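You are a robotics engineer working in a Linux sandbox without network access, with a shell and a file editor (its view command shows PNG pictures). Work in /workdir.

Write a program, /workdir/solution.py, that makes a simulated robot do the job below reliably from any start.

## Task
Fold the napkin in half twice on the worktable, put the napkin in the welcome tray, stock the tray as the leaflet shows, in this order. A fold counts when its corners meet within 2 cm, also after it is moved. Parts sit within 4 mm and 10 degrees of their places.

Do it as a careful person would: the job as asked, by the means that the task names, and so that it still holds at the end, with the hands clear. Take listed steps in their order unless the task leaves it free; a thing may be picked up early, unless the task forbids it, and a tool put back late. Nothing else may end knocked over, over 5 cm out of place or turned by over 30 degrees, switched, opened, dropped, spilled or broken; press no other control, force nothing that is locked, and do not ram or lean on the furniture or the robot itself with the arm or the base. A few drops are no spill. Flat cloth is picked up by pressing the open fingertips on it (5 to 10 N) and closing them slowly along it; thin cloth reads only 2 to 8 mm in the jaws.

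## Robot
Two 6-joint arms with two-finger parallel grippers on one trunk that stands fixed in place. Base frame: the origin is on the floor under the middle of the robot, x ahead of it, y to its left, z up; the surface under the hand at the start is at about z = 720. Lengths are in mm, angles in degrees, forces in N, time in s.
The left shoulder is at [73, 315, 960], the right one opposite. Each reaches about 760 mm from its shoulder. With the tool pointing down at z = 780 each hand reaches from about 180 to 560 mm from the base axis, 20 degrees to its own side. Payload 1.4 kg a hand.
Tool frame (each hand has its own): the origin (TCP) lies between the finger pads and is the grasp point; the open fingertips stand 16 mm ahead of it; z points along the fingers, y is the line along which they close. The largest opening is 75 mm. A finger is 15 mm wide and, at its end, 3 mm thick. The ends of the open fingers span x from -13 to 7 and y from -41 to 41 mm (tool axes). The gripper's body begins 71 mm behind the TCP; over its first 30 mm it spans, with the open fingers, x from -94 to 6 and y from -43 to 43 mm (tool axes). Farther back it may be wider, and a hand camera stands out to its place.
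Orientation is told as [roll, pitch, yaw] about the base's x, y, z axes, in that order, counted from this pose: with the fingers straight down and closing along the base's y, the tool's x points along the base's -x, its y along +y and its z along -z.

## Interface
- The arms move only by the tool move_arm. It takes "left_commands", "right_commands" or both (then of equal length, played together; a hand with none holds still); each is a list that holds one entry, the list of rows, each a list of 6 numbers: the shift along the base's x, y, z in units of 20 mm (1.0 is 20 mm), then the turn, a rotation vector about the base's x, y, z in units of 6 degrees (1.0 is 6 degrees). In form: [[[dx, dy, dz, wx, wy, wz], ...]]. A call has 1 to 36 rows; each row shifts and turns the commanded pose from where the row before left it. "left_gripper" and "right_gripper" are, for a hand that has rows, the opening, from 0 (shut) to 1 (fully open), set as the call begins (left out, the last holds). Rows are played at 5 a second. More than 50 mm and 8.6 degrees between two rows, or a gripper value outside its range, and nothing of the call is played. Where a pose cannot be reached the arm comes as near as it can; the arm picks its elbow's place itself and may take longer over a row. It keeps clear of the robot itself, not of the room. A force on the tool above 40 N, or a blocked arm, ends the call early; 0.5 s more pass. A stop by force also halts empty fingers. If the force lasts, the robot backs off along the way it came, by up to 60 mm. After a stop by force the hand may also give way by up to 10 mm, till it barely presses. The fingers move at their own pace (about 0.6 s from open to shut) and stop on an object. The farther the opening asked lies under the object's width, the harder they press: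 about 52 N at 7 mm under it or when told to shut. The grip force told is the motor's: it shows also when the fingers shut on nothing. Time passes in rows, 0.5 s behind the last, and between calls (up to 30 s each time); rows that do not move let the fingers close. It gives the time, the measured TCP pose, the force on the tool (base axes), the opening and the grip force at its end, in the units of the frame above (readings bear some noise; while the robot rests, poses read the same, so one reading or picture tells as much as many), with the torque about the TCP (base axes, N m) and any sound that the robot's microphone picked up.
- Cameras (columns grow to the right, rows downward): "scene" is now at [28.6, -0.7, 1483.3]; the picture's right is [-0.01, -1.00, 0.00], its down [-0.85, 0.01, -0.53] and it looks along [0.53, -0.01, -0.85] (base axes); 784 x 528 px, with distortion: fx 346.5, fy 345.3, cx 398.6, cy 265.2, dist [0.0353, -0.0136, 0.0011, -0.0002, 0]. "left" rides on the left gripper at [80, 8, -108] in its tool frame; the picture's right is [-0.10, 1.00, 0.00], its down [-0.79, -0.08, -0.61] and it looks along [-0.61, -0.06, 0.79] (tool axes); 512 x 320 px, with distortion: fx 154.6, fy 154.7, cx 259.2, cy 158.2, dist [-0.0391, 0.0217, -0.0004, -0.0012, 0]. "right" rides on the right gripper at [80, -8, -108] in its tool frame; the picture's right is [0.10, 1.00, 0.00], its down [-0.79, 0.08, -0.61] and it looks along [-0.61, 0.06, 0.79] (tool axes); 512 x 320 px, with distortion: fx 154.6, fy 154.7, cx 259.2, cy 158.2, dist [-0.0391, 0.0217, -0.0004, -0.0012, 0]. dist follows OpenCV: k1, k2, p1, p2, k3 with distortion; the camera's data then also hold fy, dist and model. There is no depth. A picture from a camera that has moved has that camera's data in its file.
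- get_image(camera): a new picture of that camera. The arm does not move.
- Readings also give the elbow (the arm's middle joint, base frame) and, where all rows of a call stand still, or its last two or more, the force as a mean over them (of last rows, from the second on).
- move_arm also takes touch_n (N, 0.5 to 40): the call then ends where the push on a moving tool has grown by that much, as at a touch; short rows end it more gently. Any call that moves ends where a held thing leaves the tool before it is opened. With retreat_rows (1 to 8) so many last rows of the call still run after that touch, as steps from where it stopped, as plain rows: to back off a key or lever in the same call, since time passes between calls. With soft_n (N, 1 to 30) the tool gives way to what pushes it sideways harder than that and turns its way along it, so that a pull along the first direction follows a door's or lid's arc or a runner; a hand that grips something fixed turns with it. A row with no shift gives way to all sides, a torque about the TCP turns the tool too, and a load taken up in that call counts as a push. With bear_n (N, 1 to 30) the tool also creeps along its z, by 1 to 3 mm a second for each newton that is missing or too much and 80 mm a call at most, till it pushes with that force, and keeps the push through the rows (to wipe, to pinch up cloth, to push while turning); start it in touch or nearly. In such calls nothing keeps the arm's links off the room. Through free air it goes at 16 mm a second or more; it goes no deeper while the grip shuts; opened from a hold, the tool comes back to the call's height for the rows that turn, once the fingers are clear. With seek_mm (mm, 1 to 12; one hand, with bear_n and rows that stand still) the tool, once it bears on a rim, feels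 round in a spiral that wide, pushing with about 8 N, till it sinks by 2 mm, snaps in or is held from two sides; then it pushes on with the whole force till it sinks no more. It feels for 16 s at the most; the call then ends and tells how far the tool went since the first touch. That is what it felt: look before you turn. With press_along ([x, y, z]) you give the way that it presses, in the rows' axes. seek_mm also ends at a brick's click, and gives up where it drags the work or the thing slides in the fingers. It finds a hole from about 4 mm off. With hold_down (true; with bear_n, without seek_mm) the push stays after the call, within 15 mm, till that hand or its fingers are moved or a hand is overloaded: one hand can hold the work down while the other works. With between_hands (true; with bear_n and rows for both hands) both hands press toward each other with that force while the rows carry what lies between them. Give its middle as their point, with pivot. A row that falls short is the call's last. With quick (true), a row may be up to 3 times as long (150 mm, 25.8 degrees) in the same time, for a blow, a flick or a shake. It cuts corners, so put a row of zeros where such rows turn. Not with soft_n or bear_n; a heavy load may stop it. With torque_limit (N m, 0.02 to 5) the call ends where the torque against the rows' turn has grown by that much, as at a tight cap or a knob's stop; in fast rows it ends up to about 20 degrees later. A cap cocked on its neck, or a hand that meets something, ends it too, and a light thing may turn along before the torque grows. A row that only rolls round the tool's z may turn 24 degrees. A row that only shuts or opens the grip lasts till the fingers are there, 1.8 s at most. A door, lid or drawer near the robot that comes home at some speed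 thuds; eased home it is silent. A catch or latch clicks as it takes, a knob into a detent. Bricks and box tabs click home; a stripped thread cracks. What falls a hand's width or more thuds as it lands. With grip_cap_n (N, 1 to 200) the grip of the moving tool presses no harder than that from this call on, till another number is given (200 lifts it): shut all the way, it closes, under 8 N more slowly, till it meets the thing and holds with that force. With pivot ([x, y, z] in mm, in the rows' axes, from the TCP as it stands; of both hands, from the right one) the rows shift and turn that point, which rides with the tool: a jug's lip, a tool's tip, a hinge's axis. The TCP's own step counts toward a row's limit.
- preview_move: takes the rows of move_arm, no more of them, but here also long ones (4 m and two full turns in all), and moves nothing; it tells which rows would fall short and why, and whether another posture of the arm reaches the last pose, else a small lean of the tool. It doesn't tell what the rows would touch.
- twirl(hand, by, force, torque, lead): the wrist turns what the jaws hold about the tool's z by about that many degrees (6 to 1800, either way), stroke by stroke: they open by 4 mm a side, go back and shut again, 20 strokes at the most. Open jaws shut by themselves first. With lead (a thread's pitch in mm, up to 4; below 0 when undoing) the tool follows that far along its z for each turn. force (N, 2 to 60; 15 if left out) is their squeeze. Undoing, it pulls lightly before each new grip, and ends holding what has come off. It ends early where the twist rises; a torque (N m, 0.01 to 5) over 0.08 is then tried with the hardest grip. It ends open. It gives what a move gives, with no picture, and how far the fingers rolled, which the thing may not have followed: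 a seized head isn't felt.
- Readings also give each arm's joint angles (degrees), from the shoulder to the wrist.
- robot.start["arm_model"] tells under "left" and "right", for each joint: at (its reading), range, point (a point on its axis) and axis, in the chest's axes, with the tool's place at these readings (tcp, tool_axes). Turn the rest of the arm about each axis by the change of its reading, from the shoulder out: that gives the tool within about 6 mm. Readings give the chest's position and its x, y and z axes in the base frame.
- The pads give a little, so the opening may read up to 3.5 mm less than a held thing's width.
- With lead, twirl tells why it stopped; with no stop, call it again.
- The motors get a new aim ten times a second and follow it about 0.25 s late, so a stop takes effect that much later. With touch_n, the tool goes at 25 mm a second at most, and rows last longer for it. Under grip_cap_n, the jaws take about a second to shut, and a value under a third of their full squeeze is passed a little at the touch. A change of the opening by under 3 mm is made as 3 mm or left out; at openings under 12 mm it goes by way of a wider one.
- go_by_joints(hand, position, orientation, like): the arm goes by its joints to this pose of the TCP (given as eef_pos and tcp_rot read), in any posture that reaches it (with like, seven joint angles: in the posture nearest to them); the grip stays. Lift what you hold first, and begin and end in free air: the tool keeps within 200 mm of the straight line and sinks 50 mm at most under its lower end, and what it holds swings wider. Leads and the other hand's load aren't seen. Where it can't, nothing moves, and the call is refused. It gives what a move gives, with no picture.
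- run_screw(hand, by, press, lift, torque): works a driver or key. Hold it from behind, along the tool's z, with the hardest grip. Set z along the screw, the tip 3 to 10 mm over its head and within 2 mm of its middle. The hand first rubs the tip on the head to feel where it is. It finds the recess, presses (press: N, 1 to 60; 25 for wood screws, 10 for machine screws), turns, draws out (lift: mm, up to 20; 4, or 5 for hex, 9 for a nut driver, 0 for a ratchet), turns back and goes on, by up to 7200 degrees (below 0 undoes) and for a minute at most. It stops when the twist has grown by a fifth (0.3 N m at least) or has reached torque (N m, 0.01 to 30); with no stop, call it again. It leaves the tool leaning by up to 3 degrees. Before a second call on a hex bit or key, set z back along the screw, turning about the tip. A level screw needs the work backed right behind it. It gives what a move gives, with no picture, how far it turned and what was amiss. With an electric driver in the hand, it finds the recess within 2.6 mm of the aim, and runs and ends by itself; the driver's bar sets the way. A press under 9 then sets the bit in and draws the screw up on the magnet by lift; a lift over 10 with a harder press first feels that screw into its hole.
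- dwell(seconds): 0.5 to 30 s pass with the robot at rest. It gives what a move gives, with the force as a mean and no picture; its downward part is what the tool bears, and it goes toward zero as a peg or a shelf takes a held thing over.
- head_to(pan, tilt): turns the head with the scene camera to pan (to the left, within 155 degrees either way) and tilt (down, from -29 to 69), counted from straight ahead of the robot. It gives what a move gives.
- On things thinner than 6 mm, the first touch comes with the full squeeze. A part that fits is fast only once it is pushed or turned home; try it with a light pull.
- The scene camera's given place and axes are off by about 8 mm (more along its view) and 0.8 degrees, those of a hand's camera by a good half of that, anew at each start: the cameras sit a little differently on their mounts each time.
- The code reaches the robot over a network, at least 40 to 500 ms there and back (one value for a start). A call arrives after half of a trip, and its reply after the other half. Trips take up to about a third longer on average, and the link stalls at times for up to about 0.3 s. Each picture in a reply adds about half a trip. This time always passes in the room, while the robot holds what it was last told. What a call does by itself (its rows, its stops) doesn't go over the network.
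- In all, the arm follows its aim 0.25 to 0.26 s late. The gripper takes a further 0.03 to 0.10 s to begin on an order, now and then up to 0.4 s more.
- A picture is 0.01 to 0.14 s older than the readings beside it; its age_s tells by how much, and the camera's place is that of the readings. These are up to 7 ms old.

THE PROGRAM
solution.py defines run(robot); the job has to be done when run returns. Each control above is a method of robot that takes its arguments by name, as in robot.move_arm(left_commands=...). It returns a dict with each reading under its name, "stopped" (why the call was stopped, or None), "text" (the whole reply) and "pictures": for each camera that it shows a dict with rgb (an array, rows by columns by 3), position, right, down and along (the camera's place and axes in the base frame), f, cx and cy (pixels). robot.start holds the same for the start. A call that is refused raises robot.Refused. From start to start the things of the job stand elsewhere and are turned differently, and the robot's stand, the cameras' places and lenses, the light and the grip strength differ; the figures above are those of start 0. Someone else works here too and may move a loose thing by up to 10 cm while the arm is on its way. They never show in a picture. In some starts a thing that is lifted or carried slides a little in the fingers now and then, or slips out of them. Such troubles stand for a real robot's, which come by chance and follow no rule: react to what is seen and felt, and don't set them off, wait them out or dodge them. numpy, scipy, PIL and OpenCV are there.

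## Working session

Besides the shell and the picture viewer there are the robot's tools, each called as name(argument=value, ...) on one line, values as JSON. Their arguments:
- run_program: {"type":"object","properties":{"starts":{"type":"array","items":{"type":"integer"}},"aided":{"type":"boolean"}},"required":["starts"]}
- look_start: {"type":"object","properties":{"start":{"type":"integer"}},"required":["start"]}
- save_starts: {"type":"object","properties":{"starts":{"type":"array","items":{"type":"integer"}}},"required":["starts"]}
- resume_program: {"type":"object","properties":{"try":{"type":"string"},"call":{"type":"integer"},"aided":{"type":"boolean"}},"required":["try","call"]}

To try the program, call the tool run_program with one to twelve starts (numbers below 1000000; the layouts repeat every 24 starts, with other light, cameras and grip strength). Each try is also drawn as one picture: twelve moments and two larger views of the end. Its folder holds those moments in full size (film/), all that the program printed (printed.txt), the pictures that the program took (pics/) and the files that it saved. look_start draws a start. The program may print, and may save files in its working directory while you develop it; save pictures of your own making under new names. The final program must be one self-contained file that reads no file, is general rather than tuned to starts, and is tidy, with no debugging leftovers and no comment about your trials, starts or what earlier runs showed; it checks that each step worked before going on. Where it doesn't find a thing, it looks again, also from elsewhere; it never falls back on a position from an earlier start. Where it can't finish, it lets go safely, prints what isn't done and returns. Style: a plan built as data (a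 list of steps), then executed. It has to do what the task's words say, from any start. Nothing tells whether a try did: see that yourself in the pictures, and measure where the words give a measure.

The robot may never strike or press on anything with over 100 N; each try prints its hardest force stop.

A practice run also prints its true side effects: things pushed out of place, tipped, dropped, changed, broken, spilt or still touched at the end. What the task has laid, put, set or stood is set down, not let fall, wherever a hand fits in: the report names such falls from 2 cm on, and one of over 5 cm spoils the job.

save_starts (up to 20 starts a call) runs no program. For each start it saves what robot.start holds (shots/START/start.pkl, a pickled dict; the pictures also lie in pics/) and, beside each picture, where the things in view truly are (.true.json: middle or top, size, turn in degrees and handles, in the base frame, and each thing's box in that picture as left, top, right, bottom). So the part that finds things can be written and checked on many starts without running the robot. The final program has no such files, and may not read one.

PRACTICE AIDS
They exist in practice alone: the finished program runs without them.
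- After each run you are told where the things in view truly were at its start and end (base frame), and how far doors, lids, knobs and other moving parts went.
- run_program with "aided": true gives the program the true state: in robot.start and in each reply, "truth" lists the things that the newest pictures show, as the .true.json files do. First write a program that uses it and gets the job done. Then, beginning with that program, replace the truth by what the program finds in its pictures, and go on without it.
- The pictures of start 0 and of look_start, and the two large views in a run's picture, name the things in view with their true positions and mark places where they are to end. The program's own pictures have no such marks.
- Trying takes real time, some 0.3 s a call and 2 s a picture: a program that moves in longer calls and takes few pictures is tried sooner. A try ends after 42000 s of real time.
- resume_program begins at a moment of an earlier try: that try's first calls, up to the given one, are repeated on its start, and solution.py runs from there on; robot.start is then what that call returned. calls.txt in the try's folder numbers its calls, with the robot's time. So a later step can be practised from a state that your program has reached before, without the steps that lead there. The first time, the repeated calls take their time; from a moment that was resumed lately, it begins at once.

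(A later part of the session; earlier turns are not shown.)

```bash
cd /workdir/dev; wc -l src/*.py; cat src/m_napkin.py
```

```text
   237 src/a_geometry.py
   163 src/b_table.py
   373 src/c_arms.py
    61 src/d_room.py
   292 src/e_models.py
   303 src/f_things.py
   173 src/g_cloth.py
   209 src/k_hands.py
   560 src/l_parts.py
   796 src/m_napkin.py
    86 src/z_job.py
  3253 total
# ---------------------------------------------------------------- handling the napkin

HALF = NAPKIN / 2
DIAGONAL = math.sqrt(2) * HALF
DRAG_HEIGHT = 14.0
TRAIL = 140.0
SWIVEL_PRESS = 10.0
TRAY_SHIFT = 36.0
MOST_HANDLINGS = 110


@dataclass
class Pinch:
    """Where the fingertips meet the cloth, and the hand's yaw, opening and lean there.

    An `exact` pinch lies on a border between two stripes, by which the hand's picture guides it.
    With `ridge` the fingers press only till they are that near each other, and then shut on the raised cloth in the air.
    `lead` is how far the hand goes ahead as it lifts and draws the cloth. `anchor` points to a finger that is to stay in place.
    """
    point: np.ndarray
    yaw: float
    opening: float = 50.0
    lean: float = 0.0
    cost: float = 0.0
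    press: float = 8.0
    squeeze: float = 60.0
    exact: bool = False
    ridge: float = 0.0
    lead: float = 0.0
    anchor: np.ndarray = None
    slide: np.ndarray = None

    @property
    def pose(self):
        return by_nib(self.point, tool(self.yaw, self.lean))


@dataclass
class Lay:
    """A planned lift of the napkin through the stops of `rise`, and its way down through the points of `slope`.

    A stop gives, for each hand, the point of its nib and its orientation. `across` points from the right hand to the left.
    """
    pinches: dict
    rise: list
    across: np.ndarray
    widest: float
    slope: list
    rolls: tuple = (0,) * 12

    @property
    def top(self):
        return np.mean([point for point, _ in self.rise[-1].values()], axis=0)

    def stop(self, middle, span, roll=0.0):
        ahead = turn(np.interp(middle[2] - TABLE_Z, [10, 75], [np.pi / 2, 0]) * Y) @ Z
        return {arm: (middle + arm.side * span / 2 * self.across + self.pinches[arm].lead * ahead, turn(np.radians(roll) * Y) @ R)
                for arm, (_, R) in self.rise[-1].items()}

    def descent(self, span):
        return [self.stop(point, span, roll) for point, roll in zip(self.slope, self.rolls)]


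class ClothWork(Worker):
    """Pinching, hanging and laying cloth."""

    grips = failures = ()
    handlings = 0

    def see_cloth(self):
        self.observe()
        self.lane = self.find_lane()
        self.kept_free = [patch_of_table(self.lane, X, 2 * NAPKIN, NAPKIN + 120)]
        return first([self.cloth], 'the napkin is not seen')

    def taken(self):
        """Points along the outlines of all that stands on the table."""
        return np.vstack([footprint(solid) for solid in self.things(self.tray) + [self.tray.hull]])

    def from_lane(self, part):
        return min(patch_of_table(self.lane - 10 * X, X, NAPKIN + 70, NAPKIN).distance(footprint(solid)).min() for solid in part.solids())

    def find_lane(self):
        """The middle of the place between the tray and the board on which the open napkin is worked."""
        outlines = [footprint(solid) for solid in (self.tray.hull, *self.board.solids())]

        def merit(middle):
            tray, board = (patch_of_table(middle, X, NAPKIN + 40, NAPKIN).distance(outline).min() for outline in outlines)
            return min(tray - 8, board + 4, 40) - abs(middle[1]) / 8

        return max((np.array([max(self.table.low[0] + 168, 420), y, TABLE_Z]) for y in range(-220, 221, 4)), key=merit)

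    def pinch_options(self, arm, wish, spread, leans):
        """Pinches like the wished one that an arm can make with both fingertips on the table, each with the arm's shape."""
        options, out = [], bearing(wish.point - arm.chain.base)
        for change, flip in itertools.product(range(-spread, spread + 1, 10), (0, 180)):
            yaw, last = out + wrap(wish.yaw + change + flip - out), None
            for lean in sorted(leans, key=abs) if abs(yaw - out) < (90 if spread > 20 else 130) else []:
                if spread > 20 and last is not None and lean < last + 15:
                    continue
                cost = (change / (5 + spread / 4)) ** 2 + (lean / 35) ** 2 + (lean / 36) ** 6 + (abs(yaw - out) / 100) ** 4
                pinch = replace(wish, yaw=yaw, lean=lean, cost=cost)
                if self.can_press(arm, pinch) and self.can_rise(arm, pinch.pose):
                    last = lean
                    options.append((pinch, arm.shape(arm.joints(pinch.pose), wish.opening)))
        return options

    def can_press(self, arm, pinch):
        if pinch.slide is not None and not self.can_press(arm, replace(pinch, point=pinch.point + pinch.slide, slide=None)):
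            return False
        q = arm.joints(pinch.pose, margin=9)
        if q is None or arm.joints(shifted(pinch.pose, -8 * Z), margin=7) is None:
            return False
        shape = arm.shape(q, pinch.opening)
        return clearance(shape, self.solids(self.board)) > 7 and clearance(shape, self.board.solids()) > 2

    def can_rise(self, arm, pose):
        try:
            return all(self.leaned(arm, nib_of(pose) + by * Z, pose[1], 7.0) for by in (70, 170))
        except Trouble:
            return False

    def choose_pinches(self, wishes, spread, leans=range(-25, 41, 5)):
        """The best pinches like the wished ones that the hands can make together."""
        if sum(arm.side * wish.point[1] for arm, wish in wishes.items()) < -40 and len(wishes) > 1:
            return None
        options = [self.pinch_options(arm, wish, spread, leans) for arm, wish in wishes.items()]
        best, least = None, np.inf
        for choice in sorted(itertools.product(*options), key=lambda c: sum(pinch.cost for pinch, _ in c)):
            pinches, shapes = zip(*choice)
            cost = sum(pinch.cost for pinch in pinches)
            if cost > least:
                break
            gap = gap_between(*shapes) if len(shapes) > 1 else np.inf
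            cost += 0.2 * max(ARM_GAP + 12 - gap, 0)
            if gap > ARM_GAP and cost < least:
                best, least = dict(zip(wishes, pinches)), cost
        return best

    def holding(self, stop, margins=(11.0,)):
        """Poses for a stop, leaned as reach and room need it."""
        for margin, gap, least in itertools.product(margins, (ARM_GAP + 10, ARM_GAP), (-30, 10, 20, 30, 40)):
            try:
                poses = {arm: self.leaned(arm, point, R, margin, least, margin, 4.0) for arm, (point, R) in stop.items()}
            except Trouble:
                continue
            if self.gap(poses, 5) > gap - 11 + margin:
                return poses
        raise Trouble('the hands cannot hold the napkin there')

    def clear_between(self, start, end):
        """Whether the arms have room on the straight way between two sets of poses."""
        for t in (0.5, 0.25, 0.75):
            poses = {arm: blend(start[arm], end[arm], t) for arm in start}
            joints = {arm: arm.joints(pose, margin=5) for arm, pose in poses.items()}
            if any(q is None or self.room(arm, q, 4.0) < 5 for arm, q in joints.items()) or self.gap(poses, 5) < ARM_GAP - 6:
                return False
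        return True

    def carry(self, stops, **options):
        poses = [self.holding(stop, (11.0, 7.0, 3.0)) for stop in stops]
        self.body.move({arm: [p[arm] for p in poses] for arm in stops[0]}, **options)

    def approach(self, pinches):
        """Brings open fingertips to just above the cloth. Returns the poses in which they will touch it."""
        self.travel({arm: self.raised(arm, pinch.pose, 70) for arm, pinch in pinches.items()},
                    {arm: pinch.opening for arm, pinch in pinches.items()})
        for arm in pinches:
            self.look(arm)
        poses = {arm: self.leaned(arm, pinch.point, pinch.pose[1], 6.0) for arm, pinch in pinches.items()}
        self.hover(poses)
        return poses

    def hover(self, poses, move=True):
        over = {arm: shifted(pose, 12 * Z) for arm, pose in poses.items()}
        if move:
            self.body.move({arm: [pose] for arm, pose in over.items()}, pace=18)
        self.body.settle(over, within=1.2, rounds=3, degrees=1.0)

    def off_border(self, arm, pinch):
        """How far beyond the border of an exact pinch the middle of the fingertips is, along their closing line."""
        across, tips = heading(pinch.yaw + 90), arm.pose[0] + arm.pose[1] @ TIP_APEXES.mean(0)
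        phase = stripe_phase(self.glance(arm), arm.own_pixels(), at_height(tips, min(tips[2], TABLE_Z + 2)), across)
        return wrap(phase - math.copysign(CHECK / 4, self.cloth.phase(pinch.point, across)), CHECK)

    def press(self, pinches):
        """Presses open fingertips on the cloth, anew where they miss an exact pinch. Returns their poses."""
        poses = self.approach(pinches)

        def correct(arm, hovered, miss):
            across = heading(pinches[arm].yaw + 90)
            poses[arm] = shifted(poses[arm], ((hovered - poses[arm][0]) @ across - miss) * across)

        for arm in [arm for arm, pinch in pinches.items() if pinch.exact]:
            miss = self.off_border(arm, pinches[arm])
            HOOK('miss', 'hover', arm, pinches[arm], miss)
            correct(arm, arm.pose[0], miss)
            self.hover({arm: poses[arm]}, abs(miss) > 4)
        arms = list(pinches)
        for allowed in (3.0, 3.5, 4.0, np.inf):
            hovered = {arm: arm.pose[0] for arm in arms}
            self.body.move({arm: [shifted(poses[arm], -2 * Z)] for arm in arms}, pace=8, rest=3, pressing=True,
                           push={arm: -pinches[arm].press * (Z + 0.6 * flat(poses[arm][1][:, 2])) for arm in arms})
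            misses = {arm: self.off_border(arm, pinches[arm]) for arm in arms if pinches[arm].exact}
            for arm, miss in misses.items():
                HOOK('miss', 'press', arm, pinches[arm], miss)
            arms = [arm for arm, miss in misses.items() if abs(miss) > allowed]
            if not arms:
                break
            for arm in arms:
                correct(arm, hovered[arm], misses[arm])
            self.body.move({arm: [shifted(arm.pose, 12 * Z)] for arm in arms}, pace=8)
            self.hover({arm: poses[arm] for arm in arms})
        return poses

    def raise_ridge(self, pinches, poses):
        """One hand lifts the cloth, so that all its layers arch up between the fingers of the other. Returns the poses of the hands."""
        leader, follower = sorted(pinches, key=lambda arm: pinches[arm].ridge)

        def lifted(by):
            return shifted(poses[leader], by * Z + by ** 2 / 400 * heading(pinches[leader].yaw))

        self.body.grip({leader: 0}, rows=11, grip_cap_n=60)
        self.body.move({leader: [lifted(30)]}, pace=10)
        self.check_held([leader])
        self.body.grip({follower: pinches[follower].ridge}, rows=12, grip_cap_n=7.5)
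        HOOK('ridge')
        goals = {follower: shifted(poses[follower], 5 * Z), leader: lifted(70)}
        for arm, goal in goals.items():
            for _ in range(3):
                if not self.body.play({arm: arm.along_line(goal)}, pace=8):
                    break
            HOOK('ridge')
        return goals

    def shut_on_anchor(self, arm, pinch):
        """Shuts the fingers in steps, which the hand follows, so that the anchored finger draws nothing along."""
        start, opening = arm.pose, arm.opening
        for share in (1 / 3, 2 / 3, 1):
            self.body.play({arm: arm.along_line(shifted(start, share * opening / 2 * pinch.anchor))}, pace=10, rest=2, pressing=True,
                           grips={arm: (1 - share) * opening}, grip_cap_n=pinch.squeeze)
            HOOK('note', ('anchor', arm.opening, round((arm.pose[0] - start[0]) @ pinch.anchor - (opening - arm.opening) / 2, 1)))

    def pinch(self, pinches, lift=25.0):
        """Presses open fingertips on the cloth, shuts them and lifts."""
        poses, like = self.press(pinches), next(iter(pinches.values()))
        HOOK('pressed', poses)
        if any(pinch.ridge for pinch in pinches.values()):
            poses = self.raise_ridge(pinches, poses)
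        elif like.anchor is not None:
            self.shut_on_anchor(*pinches, like)
        for _ in range(2):
            if not self.body.grip({arm: 0 for arm in poses}, rows=int(4 + max(arm.opening for arm in poses) / 6), grip_cap_n=like.squeeze)['stopped']:
                break
        HOOK('shut')
        self.body.move({arm: [self.raised(arm, pose, lift)] for arm, pose in poses.items()}, pace=15)
        HOOK('lifted')
        self.check_held(poses)

    @staticmethod
    def holds_cloth(arm):
        return 0.3 < arm.opening < 24 and arm.squeeze > 1

    def check_held(self, arms):
        if not all(map(self.holds_cloth, arms)):
            raise Trouble('the napkin is not in the fingers')

    def let_go(self, arms, opening=30):
        if arms:
            self.grips = [nib_of(arm.pose) for arm in arms]
            self.body.grip({arm: max(opening, arm.opening) for arm in arms}, rows=3)
            self.lift_off(arms)

    def lift_off(self, arms):
        self.body.move({arm: [self.raised(arm, arm.pose, 35), self.raised(arm, shifted(arm.pose, 25 * arm.side * Y), 70)]
                        for arm in arms}, pace=20, rest=0)

    def stretch(self, lay):
        """Moves the hands apart till the cloth between them is taut. Returns how far apart they are."""
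        def span():
            return (nib_of(self.left.pose) - nib_of(self.right.pose)) @ lay.across

        while span() < lay.widest - 6:
            before, step = span(), min(lay.widest / 8, lay.widest - span())
            self.carry([lay.stop(lay.top, before + step)], pace=10, pressing=True)
            self.check_held(self.arms)
            if span() < before + 0.5 * step:
                break
        return span()

    def plan_lay(self, pinches, slope, across, widest=0.0, follow=None, rolls=(0,) * 12):
        """How to lift the napkin and draw it down a slope, with the hands abreast along `across`.

        The hands turn by the share `follow` of the cloth's turn; without it they turn as suits their reach.
        """
        middle = np.mean([pinch.point for pinch in pinches.values()], axis=0)
        top = at_height((middle + slope[0]) / 2, slope[0][2])
        line = sum(arm.side * (pinch.point - middle) for arm, pinch in pinches.items())
        spin = wrap(bearing(across) - bearing(line)) if widest else 0.0
        span = widest and np.clip(0.95 * norm(line), min(160, widest - 8), widest - 8)
        for share in (follow,) if follow else (1.0, 0.6, 0.2):
            rise = [{} for _ in range(4)]
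            for arm, pinch in pinches.items():
                yaw, lean = pinch.yaw + share * spin, pinch.lean
                if not follow:
                    yaw, lean = -arm.side * share * np.clip(-arm.side * (pinch.yaw + spin), -35, 110), 0
< truncated lines 320-574 >
...r y in (0, -65, -130)]
        pinch = first(sorted((pinch for place, yaw in walls
                              for pinch, _ in self.pinch_options(arm, Pinch(tray.at(*place, RIM_Z - 11), tray.yaw + yaw, 36), 0, range(0, 41, 10))
                              if arm.joints(moved(pinch.pose), margin=7) is not None), key=cost), 'the rim of the tray is out of reach')
        HOOK('note', ('shift', shift.round(), spin, pinch.point.round(), pinch.lean))
        try:
            self.approach({arm: replace(pinch, point=pinch.point + 10 * Z)})
            self.body.move({arm: [pinch.pose]}, pace=8)
            self.body.grip({arm: 0}, rows=6, grip_cap_n=25)
            if abs(arm.opening - RIM) < 5:
                end = moved(arm.pose)
                self.body.move({arm: [end]}, pace=5, rest=2, bear=2 * unit(shift))
                self.tray = replace(tray, centre=tray.centre + shift + flat(arm.pose[0] - end[0]), yaw=tray.yaw + spin)
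        finally:
            self.body.grip({arm: 30}, rows=3)
            self.body.move({arm: [self.raised(arm, arm.pose, 50)]}, pace=12)

    def shift_tray(self):
        """Draws the tray a little way, where that is needed."""
        self.home, goal = self.tray, self.tray.centre + self.tray_shift()
        for _ in range(3):
            if norm(goal - self.tray.centre) > 15:
                with contextlib.suppress(Trouble):
                    self.draw_tray(goal)
                self.observe()

    def return_tray(self):
        """Draws the tray back, if it has gone far from where it stood."""
        for _ in range(6):
            self.observe()
            off, spin = self.tray.centre - self.home.centre, wrap(self.home.yaw - self.tray.yaw)
            if norm(off) + 70 * abs(math.radians(spin)) < 46 and abs(spin) < 20:
                return
            with contextlib.suppress(Trouble):
                self.draw_tray(self.home.centre + 10 * unit(off), np.clip(spin, -15, 15))
        raise Trouble('the tray does not get back to its place')

    def in_order(self, cloth):
        """The napkin's corners, counter-clockwise, with the side that was last held between the second and the third."""
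        corners = cloth.corners()
        k = np.linalg.norm((corners + np.roll(corners, -1, axis=0)) / 2 - np.mean(self.grips or corners[:1], axis=0), axis=1).argmin()
        return np.roll(corners, 1 - k, axis=0)

    def from_tip(self, cloth):
        """The napkin's corners, counter-clockwise, from the one that was last held."""
        corners = cloth.corners()
        return np.roll(corners, -np.linalg.norm(corners - np.mean(self.grips or corners[:1], axis=0), axis=1).argmin(), axis=0)

    def measures(self, order=in_order):
        """The lengths of the napkin's sides and the bluntness of its corners."""
        corners = order(self, self.cloth)
        return (np.linalg.norm(np.roll(corners, -1, axis=0) - corners, axis=1),
                np.linalg.norm(corners[:, None] - self.cloth.outline, axis=-1).min(1))

    def lies_open(self):
        if len(self.grips) < 2 or self.cloth.area < (0.94 - self.leeway / 200) * NAPKIN ** 2:
            return False
        (a, b, c, d), (sides, blunt) = self.in_order(self.cloth), self.measures()
        return abs(unit(b - a + c - d)[0]) > 0.85 and np.abs(sides - NAPKIN).max() < 13 + self.leeway and max(blunt) < 10 + self.leeway / 3

    def is_strip(self):
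        """Whether the napkin is folded in half with its corners together: else one layer would stand out."""
        sides, blunt = self.measures()
        return (np.abs(sides - [145, 288, 145, 291]) < np.add([9, 13, 9, 13], self.leeway)).all() and max(blunt[[0, 3]]) < 14 + self.leeway

    def is_packet(self):
        """Whether the napkin is folded twice with its corners together."""
        sides, blunt = self.measures(NapkinWork.from_tip)
        return np.abs(sides - 149).max() < 11 + self.leeway and blunt[2] < 12 + self.leeway

    def lies_in_tray(self):
        inside = np.abs((self.cloth.outline - self.tray.bed) @ self.tray.axes)[:, :2] < BED_LONG / 2 + 8
        return inside.all() and (np.abs(self.cloth.sides() - 150) < 19 + self.leeway).all()

    def over_edge(self, end, hanging, dip):
        """The way for hanging cloth down in front of the table and then over the edge, which strokes it flat."""
        near = self.table.low[0]
        x, onto = max(near - 55, 204), (near + 25, 0.6 * (hanging - dip)) if dip > 0 else (near + 80, 0.75 * hanging)
        return [np.array([x, end[1], TABLE_Z + z]) for x, z in
                ((x, hanging + 45), (x, hanging - dip), onto, (end[0] - 40, 16), (end[0], 6))]

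    def dips(self):
        """How far hanging cloth may be let down in front of the table."""
        return (60, -15) if self.table.low[0] > 245 else (-15,)

    def abreast(self, wishes, leans):
        return self.choose_pinches(dict(zip(self.arms, sorted(wishes, key=lambda wish: -wish.point[1]))), 0, leans)

    def tracks(self, wide, long):
        """Middles of free tracks from the table's near edge: roomy ones near the robot's middle first."""
        x, found, taken = self.table.low[0] + long / 2 + 8, [], self.taken()
        for spare, y in itertools.product((60, 30, 10, -10, -25), sorted(range(-220, 221, 5), key=abs)):
            if all(abs(y - other) >= 15 for other in found) and patch_of_table(np.array([x, y, TABLE_Z]), X, long, wide + spare).distance(taken).min() > 0:
                found.append(y)
        return found

    def folds(self, pinches, wide, ahead):
        """Lays that take cloth by its middle line, so that its halves hang side by side."""
        for dip, y, far in itertools.product(self.dips(), self.tracks(wide, ahead), (ahead, 175)) if pinches else ():
            way = self.over_edge(np.array([self.table.low[0] + far, y, TABLE_Z]), HALF - 10, dip)
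            widest = norm(pinches[self.left].point - pinches[self.right].point) + 10
            for rolls in ((0, 0, 0, 20, 20), (30, 35, 30, 20, 20)):
                yield self.plan_lay(pinches, way, Y, widest, 1.0, rolls)

    def swivels(self, middle, closed):
        """Ways for both hands to turn the strip under their fingertips, so that its closed edge faces the tray."""
        choices, taken = [], self.taken()
        for angle, x, y in itertools.product((60, 75, 90), range(165, 211, 15), range(-140, 141, 20)):
            place, spin = np.array([self.table.low[0] + x, y, TABLE_Z]), wrap(-angle - bearing(closed))
            choices.append((norm(place - middle) + 3 * (90 - angle) + 0.5 * abs(spin) + 0.5 * abs(y) + x, place, spin))
        for spare, (_, place, spin) in itertools.product((12, -10, -30), sorted(choices, key=lambda choice: choice[0])):
            stops = [(middle + t * (place - middle), bearing(closed) + t * spin) for t in np.linspace(0, 1, 7)]
            stops[-1] = place, stops[-1][1] + 5 * np.sign(spin)
            if all(patch_of_table(point, heading(yaw), HALF + spare, NAPKIN + spare).distance(taken).min() > 0 for point, yaw in stops[:1:-1]):
                across = HALF / 2 * heading(bearing(closed) + spin)
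                if self.abreast(self.across_strip(place + across, place - across), range(20, 46, 5)):
                    yield self.presses(stops)

    def presses(self, stops):
        """The hands' ways for moving the strip through stops of its middle and its heading."""
        def ways(arm):
            points = [point + arm.side * (95 + 0.5 * k) * heading(yaw + 90) for k, (point, yaw) in enumerate(stops)]
            start = bearing(points[3] - arm.chain.base) - stops[3][1]
            for change, lean in itertools.product((0, -20 * arm.side), (0, 10, 20, 30, 40)):
                way = [Pinch(point, start + change + yaw, 20, lean) for point, (_, yaw) in zip(points, stops)]
                if all(self.can_press(arm, pinch) for pinch in way[::-1]):
                    yield way, [arm.shape(arm.joints(pinch.pose), 20) for pinch in way]

        for choice in sorted(itertools.product(*map(ways, self.arms)), key=lambda choice: sum(way[0].lean for way, _ in choice)):
            both, shapes = zip(*choice)
            if min(map(gap_between, *shapes)) > ARM_GAP:
                return dict(zip(self.arms, both))
        return None

    def swivel(self):
        cloth, (a, b, c, d) = self.cloth, self.in_order(self.cloth)
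        ways = self.planned(functools.partial(self.swivels, cloth.middle, np.cross(unit(c - b + d - a), Z)), 'there is no room to turn the napkin')
        self.handlings += 1
        HOOK('plan', {arm: way[0] for arm, way in ways.items()})
        poses = self.approach({arm: way[0] for arm, way in ways.items()})
        self.body.move({arm: [pose] for arm, pose in poses.items()}, pace=8, rest=3, push=dict.fromkeys(ways, -SWIVEL_PRESS * Z), pressing=True)
        self.body.move({arm: [pinch.pose for pinch in way[1:]] for arm, way in ways.items()}, pace=14, bear=-SWIVEL_PRESS * Z)
        self.let_go(self.arms, 20)
        way = ways[self.left]
        self.grips = [np.mean(self.grips, axis=0) + turn(np.radians(way[-1].yaw - way[0].yaw) * Z) @ ((b + c) / 2 - cloth.middle)]

    def fold_once(self):
        a, b, c, d = self.in_order(self.cloth)
        ends = self.cloth.on_border([a + HALF * unit(b - a), d + HALF * unit(c - d)], unit(b - a + c - d))
        HOOK('ends', ends)
        along = unit(ends[1] - ends[0])
        wishes = [Pinch(end + 17 * way, bearing(along), 44, exact=True) for end, way in zip(ends, (along, -along))]
        self.lay(self.planned(lambda: (lay for least in (10, 20, -25) for lay in self.folds(self.abreast(wishes, range(least, 41, 5)), NAPKIN, 235)),
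                              'there is no room to fold the napkin'))
        self.layers = 2

    @staticmethod
    def across_strip(closed, free):
        """Pinches that raise both layers of the strip between a point of its closed edge and one of its hems."""
        across = unit(free - closed)
        return [Pinch(closed + 14 * across, bearing(across), 44, press=10, exact=True, lead=22),
                Pinch(free - 19 * across, bearing(across), 74, press=10, exact=True, ridge=28, lead=-22)]

    def fold_again(self):
        a, b, c, d = self.in_order(self.cloth)
        closed, free = self.cloth.on_border([(b + c) / 2, (a + d) / 2], unit(c - b + d - a))
        HOOK('note', ('snap', [round(norm(p - q), 1) for p, q in zip((closed, free), [(b + c) / 2, (a + d) / 2])]))
        self.lay(self.planned(lambda: self.folds(self.abreast(self.across_strip(closed, free), range(20, 46, 5)), HALF, 210),
                              'there is no room to fold the napkin again'))
        self.layers, self.grips = 4, [max(self.grips, key=lambda grip: grip[1] * (closed - free)[1])]

    def unfold_strip(self, cloth):
        """Takes the upper layer by its hem and draws the napkin out again."""
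        a, b, c, d = self.in_order(cloth)
        inward = unit(b - a + c - d)
        for ends in sorted([(a, d), (d, a)], key=lambda ends: -ends[0][1]):
            along = unit(ends[1] - ends[0])
            yield from self.drawn_out({arm: Pinch(end + 24 * way + 28 * inward, bearing(along), 36)
                                       for arm, end, way in zip(self.arms, ends, (along, -along))}, -np.sign(np.cross(along, inward)[2]), 20)

    def unfold_packet(self, cloth):
        """Takes the upper layer near its corner and hangs the napkin from there."""
        corner = self.from_tip(cloth)[2]
        for by, arm in itertools.product((46, 60, 75, 100), sorted(self.arms, key=lambda arm: -arm.side * cloth.middle[1])):
            point = corner + by * unit(cloth.middle - corner)
            yield from self.drawn_aslant(arm, Pinch(at_height(point, min(self.tray.floor(point), BED_Z) + 3), 0, 34))

    def by_tip(self):
        """A pinch with one finger on the folded napkin, against which the other one sweeps up the tip where the folds meet."""
        tip = self.from_tip(self.cloth)[0]
        inward = unit(self.cloth.middle - tip)
        point = tip + 14 * inward
        return Pinch(at_height(point, min(self.tray.floor(point), BED_Z)), bearing(inward) + 90, 52, press=10, squeeze=20, anchor=inward)

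    def drag_way(self, pinch, way):
        """The points through which the folded napkin is drawn into the tray along `way`, each with how far it has turned there."""
        tray, start, lying, t = self.tray, pinch.point, way, np.linspace(0, 1, 60)[:, None]
        for _ in range(3):
            end = tray.bed + 64 * lying
            knee = end - min(270, 0.7 * norm(flat(end - start))) * way
            curve = (1 - t) ** 3 * start + 3 * t * (1 - t) * knee + t ** 3 * end
            marks = np.r_[0, np.cumsum(np.linalg.norm(np.diff(curve, axis=0), axis=1))]
            stops, lying = [], -pinch.anchor
            for last, point in itertools.pairwise(resampled(curve, marks, np.linspace(0, marks[-1], int(marks[-1] / 30) + 2))):
                lying = unit(flat(point - last) + TRAIL * lying)
                over = np.interp(tray.hull.distance(at_height(point, TABLE_Z)), [30, 120], [RIM_Z + 28, TABLE_Z + DRAG_HEIGHT])
                stops.append((at_height(point, min(over, RIM_Z + 12 + 0.2 * norm(flat(point - end)))), wrap(bearing(lying) - bearing(-pinch.anchor))))
        return stops + [(at_height(end + 6 * lying, BED_Z + 8), stops[-1][1])]

    def drags(self, arm):
        """Pinches of the folded napkin with the stops that take it into the tray. Short ones that leave it square come first."""
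        choices = []
        for (pinch, _), veer in itertools.product(self.pinch_options(arm, self.by_tip(), 20, range(0, 46, 5)), range(-60, 61, 10)):
            stops = self.drag_way(pinch, heading(bearing(self.tray.bed - self.cloth.middle - 40 * pinch.anchor) + veer))
            askew = wrap(bearing(pinch.anchor) + stops[-1][1] - self.tray.yaw - 45, 90)
            choices.append((pinch.cost + (veer / 50) ** 2 + (askew / 10) ** 2 + (stops[-1][1] / 60) ** 2, pinch, stops))
        for _, pinch, stops in sorted(choices, key=lambda choice: choice[0]):
            axis = heading(bearing(pinch.anchor) + stops[-1][1] - 90)
            for follow, roll in itertools.product((1.0, 0.7), (20, 0)):
                plan = [{arm: (point, turn(np.radians(roll) * max(0, (i + 4 - len(stops)) / 3) * axis)
                               @ tool(pinch.yaw + follow * spin, pinch.lean * max(1 - i / 4, 0)))}
                        for i, (point, spin) in enumerate(stops)]
                if self.can_hold(plan[::-1], 7.0):
                    yield {arm: pinch}, plan

    def put_in_tray(self):
        """Takes the folded napkin by its tip and draws it over the rim."""
        pinches, plan = first(self.drags(self.right), 'the tray is out of reach')
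        HOOK('plan', pinches)
        self.handlings += 1
        try:
            self.pinch(pinches, DRAG_HEIGHT)
            self.carry(plan, pace=14, loaded=True)
            HOOK('down')
        finally:
            self.let_go(list(pinches), 26)
```

```bash
cd /workdir/dev; cat p_lab17.py; cat l17.sh; cat src/z_job.py
```

```text
import sys; sys.path.insert(0,'/workdir/dev')
from hl import *
import hs
LIMIT=1200
class Late(BaseException): pass
_o=Worker.observe
def observe(s):
    if time.time()-STATE['t0']>STATE.get('limit',LIMIT): raise Late
    _o(s)
Worker.observe=observe
def offs(tip):
    C=OC()[STATE['o']]; f=unit(flat(tip-C.mean(0))); D=C-C.mean(0); t=D@np.cross(Z,f)
    return f"{max(gaps())} t {t.round().astype(int).tolist()} r {(-D@f).round().astype(int).tolist()}"
def hoffs(w):
    C=OC()[STATE['o']]; f=unit((nib_of(w.right.pose)+OFF*0-C.mean(0))*[0,1,1]); D=C-C.mean(0)
    return f"{max(gaps())} t {(D@np.cross(f,X)).round().astype(int).tolist()} x {D[:,0].round().astype(int).tolist()}"
def pairs():
    C=OC()[STATE['o']]; u=unit(flat(C[2]+C[3]-C[0]-C[1])); v=np.cross(Z,u)
    return [[round(s*d@u),round(d@v)] for d,s in((C[1]-C[0],-1),(C[2]-C[3],1))]
class Lay2(Lay):
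    def stop(s,middle,span,roll=0.0):
        k=np.interp(middle[2]-720,[20,80],[1,0]); lead=k*s.low*X+(1-k)*7*Z
        return {arm:(middle+arm.side*span/2*s.across-arm.side*lead,turn(np.radians(roll)*Y)@R) for arm,(_,R) in s.rise[-1].items()}
def variant_lay(w,lay,name):
    near=w.table.low[0]; y=lay.slope[-1][1]; slope,rolls=lay.slope,lay.rolls
    if name=='D': slope=[np.array([near+x,y,720+z]) for x,z in((305,180),(305,150),(220,75),(155,18),(130,7))]; rolls=(0,-10,-30,-48,-48)
    L=Lay2(lay.pinches,lay.rise,lay.across,lay.widest,slope,rolls); L.low=dict(B=7,E=-15,D=-7)[name]; return L
def peek(w,arm,corner,tag):
    yaw=bearing(corner-arm.chain.base)
    w.travel({arm:w.leaned(arm,at_height(corner+45*heading(yaw),765),tool(yaw))},{arm:75}); keep(w.glance(arm),tag,hand=arm.own_pixels(),corner=corner,cloth=w.cloth,grips=list(w.grips),o=STATE['o'],tray=w.tray)
@guarded
def run(robot):
    w=Job(robot); other=nap_hooks(w)
    def shot(name,text=True):
        keep(w.glance(w.left),'hstage',stage=name)
        if text: log('RES lay',name,hoffs(w) if name[0]=='h' else offs(nib_of(w.right.pose)))
    def hook(tag,*a):
        other(tag,*a); P=STATE.get('P',{})
        if not any(p.ridge for p in P.values()): return
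        if tag=='lifted': shot(tag,False); log('STG',pairs())
        if tag=='hang': shot('hA')
        if tag=='laid':
            lay,span=a; shot('A'); last=lay
            for name in list(itertools.permutations('BED'))[startno()%6]:
                L=variant_lay(w,lay,name); way=unit(flat(last.slope[-1]-last.slope[-2]))
                up=[L.stop(at_height(last.slope[-1]-k*way,720+z),span) for k,z in((15,70),(60,180))]
                if not w.can_hold(up+L.descent(span),3.0): log('RES lay',name,'no'); continue
                w.carry(up+L.descent(span)[:1],pace=24,rest=3,loaded=True)
                if name=='B': shot('hB')
                w.carry(L.descent(span)[1:],pace=18,loaded=True); shot(name); last=L
    part_hooks(w,hook)
    def did(f):
        store(w,f"{f.__name__}_{STATE['n']}"); f()
        if f==w.fold_again: shot('off',False)
        w.see_cloth(); STATE['pics'][-1].update(what=f.__name__,o=STATE['o'])
    try:
        for st in PLAN[:2]: st.work(w,*st.arguments)
        while True:
            w.spread(); C=OC(); m=C.mean(0); STATE['o']=[int(((C-m)@[x,y,0]).argmax()) for x,y in((-1,-1),(1,-1),(1,1),(-1,1))]; STATE['pics'][-1].update(what='spread')
            if time.time()-STATE['t0']>LIMIT-170: raise Late
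            did(w.fold_once); log('RES strip',w.is_strip(),sorted(gaps())[:2],pairs())
            if sorted(gaps())[1]<25: break
        STATE['limit']=LIMIT+1200; did(w.swivel)
        did(w.fold_again); log('RES packet',w.is_packet(),offs(w.grips[0])); dump()
        tip,_,corner,_=w.from_tip(w.cloth); peek(w,w.left,corner,'peek'); f=unit(tip-corner)
        with contextlib.suppress(Trouble):
            pose=w.leaned(w.left,at_height(corner+75*f,748),tool(bearing(f),38),room=8)
            w.body.move({w.left:[pose]},pace=20); keep(w.glance(w.left),'oblique',corner=corner,o=STATE['o'])
        if max(gaps())<45 and time.time()-STATE['t0']<LIMIT+520:
            w.park(); did(w.put_in_tray); log('RES tray',w.lies_in_tray(),offs(w.grips[0])); peek(w,w.right,w.from_tip(w.cloth)[2],'peek')
    except Late: log('LATE')
for d in ../runs/$1_*; do echo -n "== ${d##*start} "; grep -E "\] (RES|STG|LATE)|Error|Trouble:" $d/log.txt | sed -E 's/^\[[^]]*\] +//; s/RES (packet|tray|lay)/\n   \1/; s/RES |STG //; s/lay //; s/,//g; s/\[\[/(/; s/\]\]/)/; s/\] \[/|/' | cut -c1-100 | tr '\n' ';' | sed 's/;;/\n/g'; echo; done
# ---------------------------------------------------------------- the job


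@dataclass
class Step:
    """A step of the job. `shape` tells whether the napkin looks as it should after it; if not, the napkin is begun anew."""
    text: str
    work: callable
    arguments: tuple = ()
    shape: callable = None


class Job(NapkinWork):
    """Carries out a plan."""

    def napkin_step(self, step, before):
        """Tells whether a step on the napkin worked. It is tried again while the napkin keeps the shape from the step before."""
        for _ in range(3):
            grips = self.grips
            try:
                step.work(self)
            except Trouble as trouble:
                HOOK('trouble', trouble)
                self.grips = grips
                self.handlings += 1
                self.see_cloth()
            else:
                self.see_cloth()
                HOOK('did', step, step.shape(self))
                if step.shape(self):
                    return True
            if not (before.shape and before.shape(self)):
                break
        return False

    def carry_out(self, plan):
        """Does the steps in their order. `done` counts those that hold."""
        self.done = 0
        while self.done < len(plan):
            step = plan[self.done]
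            if step.shape is None:
                step.work(self, *step.arguments)
            elif not self.napkin_step(step, plan[self.done - 1]):
                self.done = next(k for k, other in enumerate(plan) if other.shape)
                if self.handlings >= MOST_HANDLINGS:
                    raise Trouble('the corners of the napkin do not come together')
                continue
            self.done += 1

    def withdraw(self):
        """Lets go of what the hands hold, tidies up and takes the hands away."""
        for action in (*(functools.partial(self.rid_of, arm) for arm in self.arms), self.return_tray, self.park):
                action()


# The leaflet's steps, with the pocket of each part.
LEAFLET = {'the flask': [(FLASK, 0)],
           'the jars': [(CRANBERRY, 1), (APRICOT, 2), (HONEY, 3)],
           'the heart and the bell': [(HEART, 6), (BELL, 5)],
           'the cups': [(CUP, 4), (CUP, 7)]}
PLAN = [Step('find the things on the table', Job.survey, [kind for items in LEAFLET.values() for kind, _ in items]),
        Step('make room beside the tray', Job.shift_tray),
        Step('spread the napkin', Job.spread, shape=Job.lies_open),
        Step('fold the napkin in half', Job.fold_once, shape=Job.is_strip),
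        Step('turn the napkin', Job.swivel, shape=Job.is_strip),
        Step('fold the napkin in half again', Job.fold_again, shape=Job.is_packet),
        Step('put the napkin in the tray', Job.put_in_tray, shape=Job.lies_in_tray),
        *(Step(f'set {name} in the tray', Job.stock_all, items) for name, items in LEAFLET.items()),
        Step('check the parts in the tray', Job.check_stock),
        Step('leave the tray where it stood', Job.return_tray)]


def run(robot):
    job = Job(robot)
    try:
        job.carry_out(PLAN)
    except Exception as trouble:
        HOOK('trouble', trouble)
        job.withdraw()
        print(f'Stopped: {trouble}. Not done:', '; '.join(step.text for step in PLAN[job.done:]))
    else:
        print('The napkin is folded twice and lies in the stocked tray.')


HOOK=lambda *a: None
```

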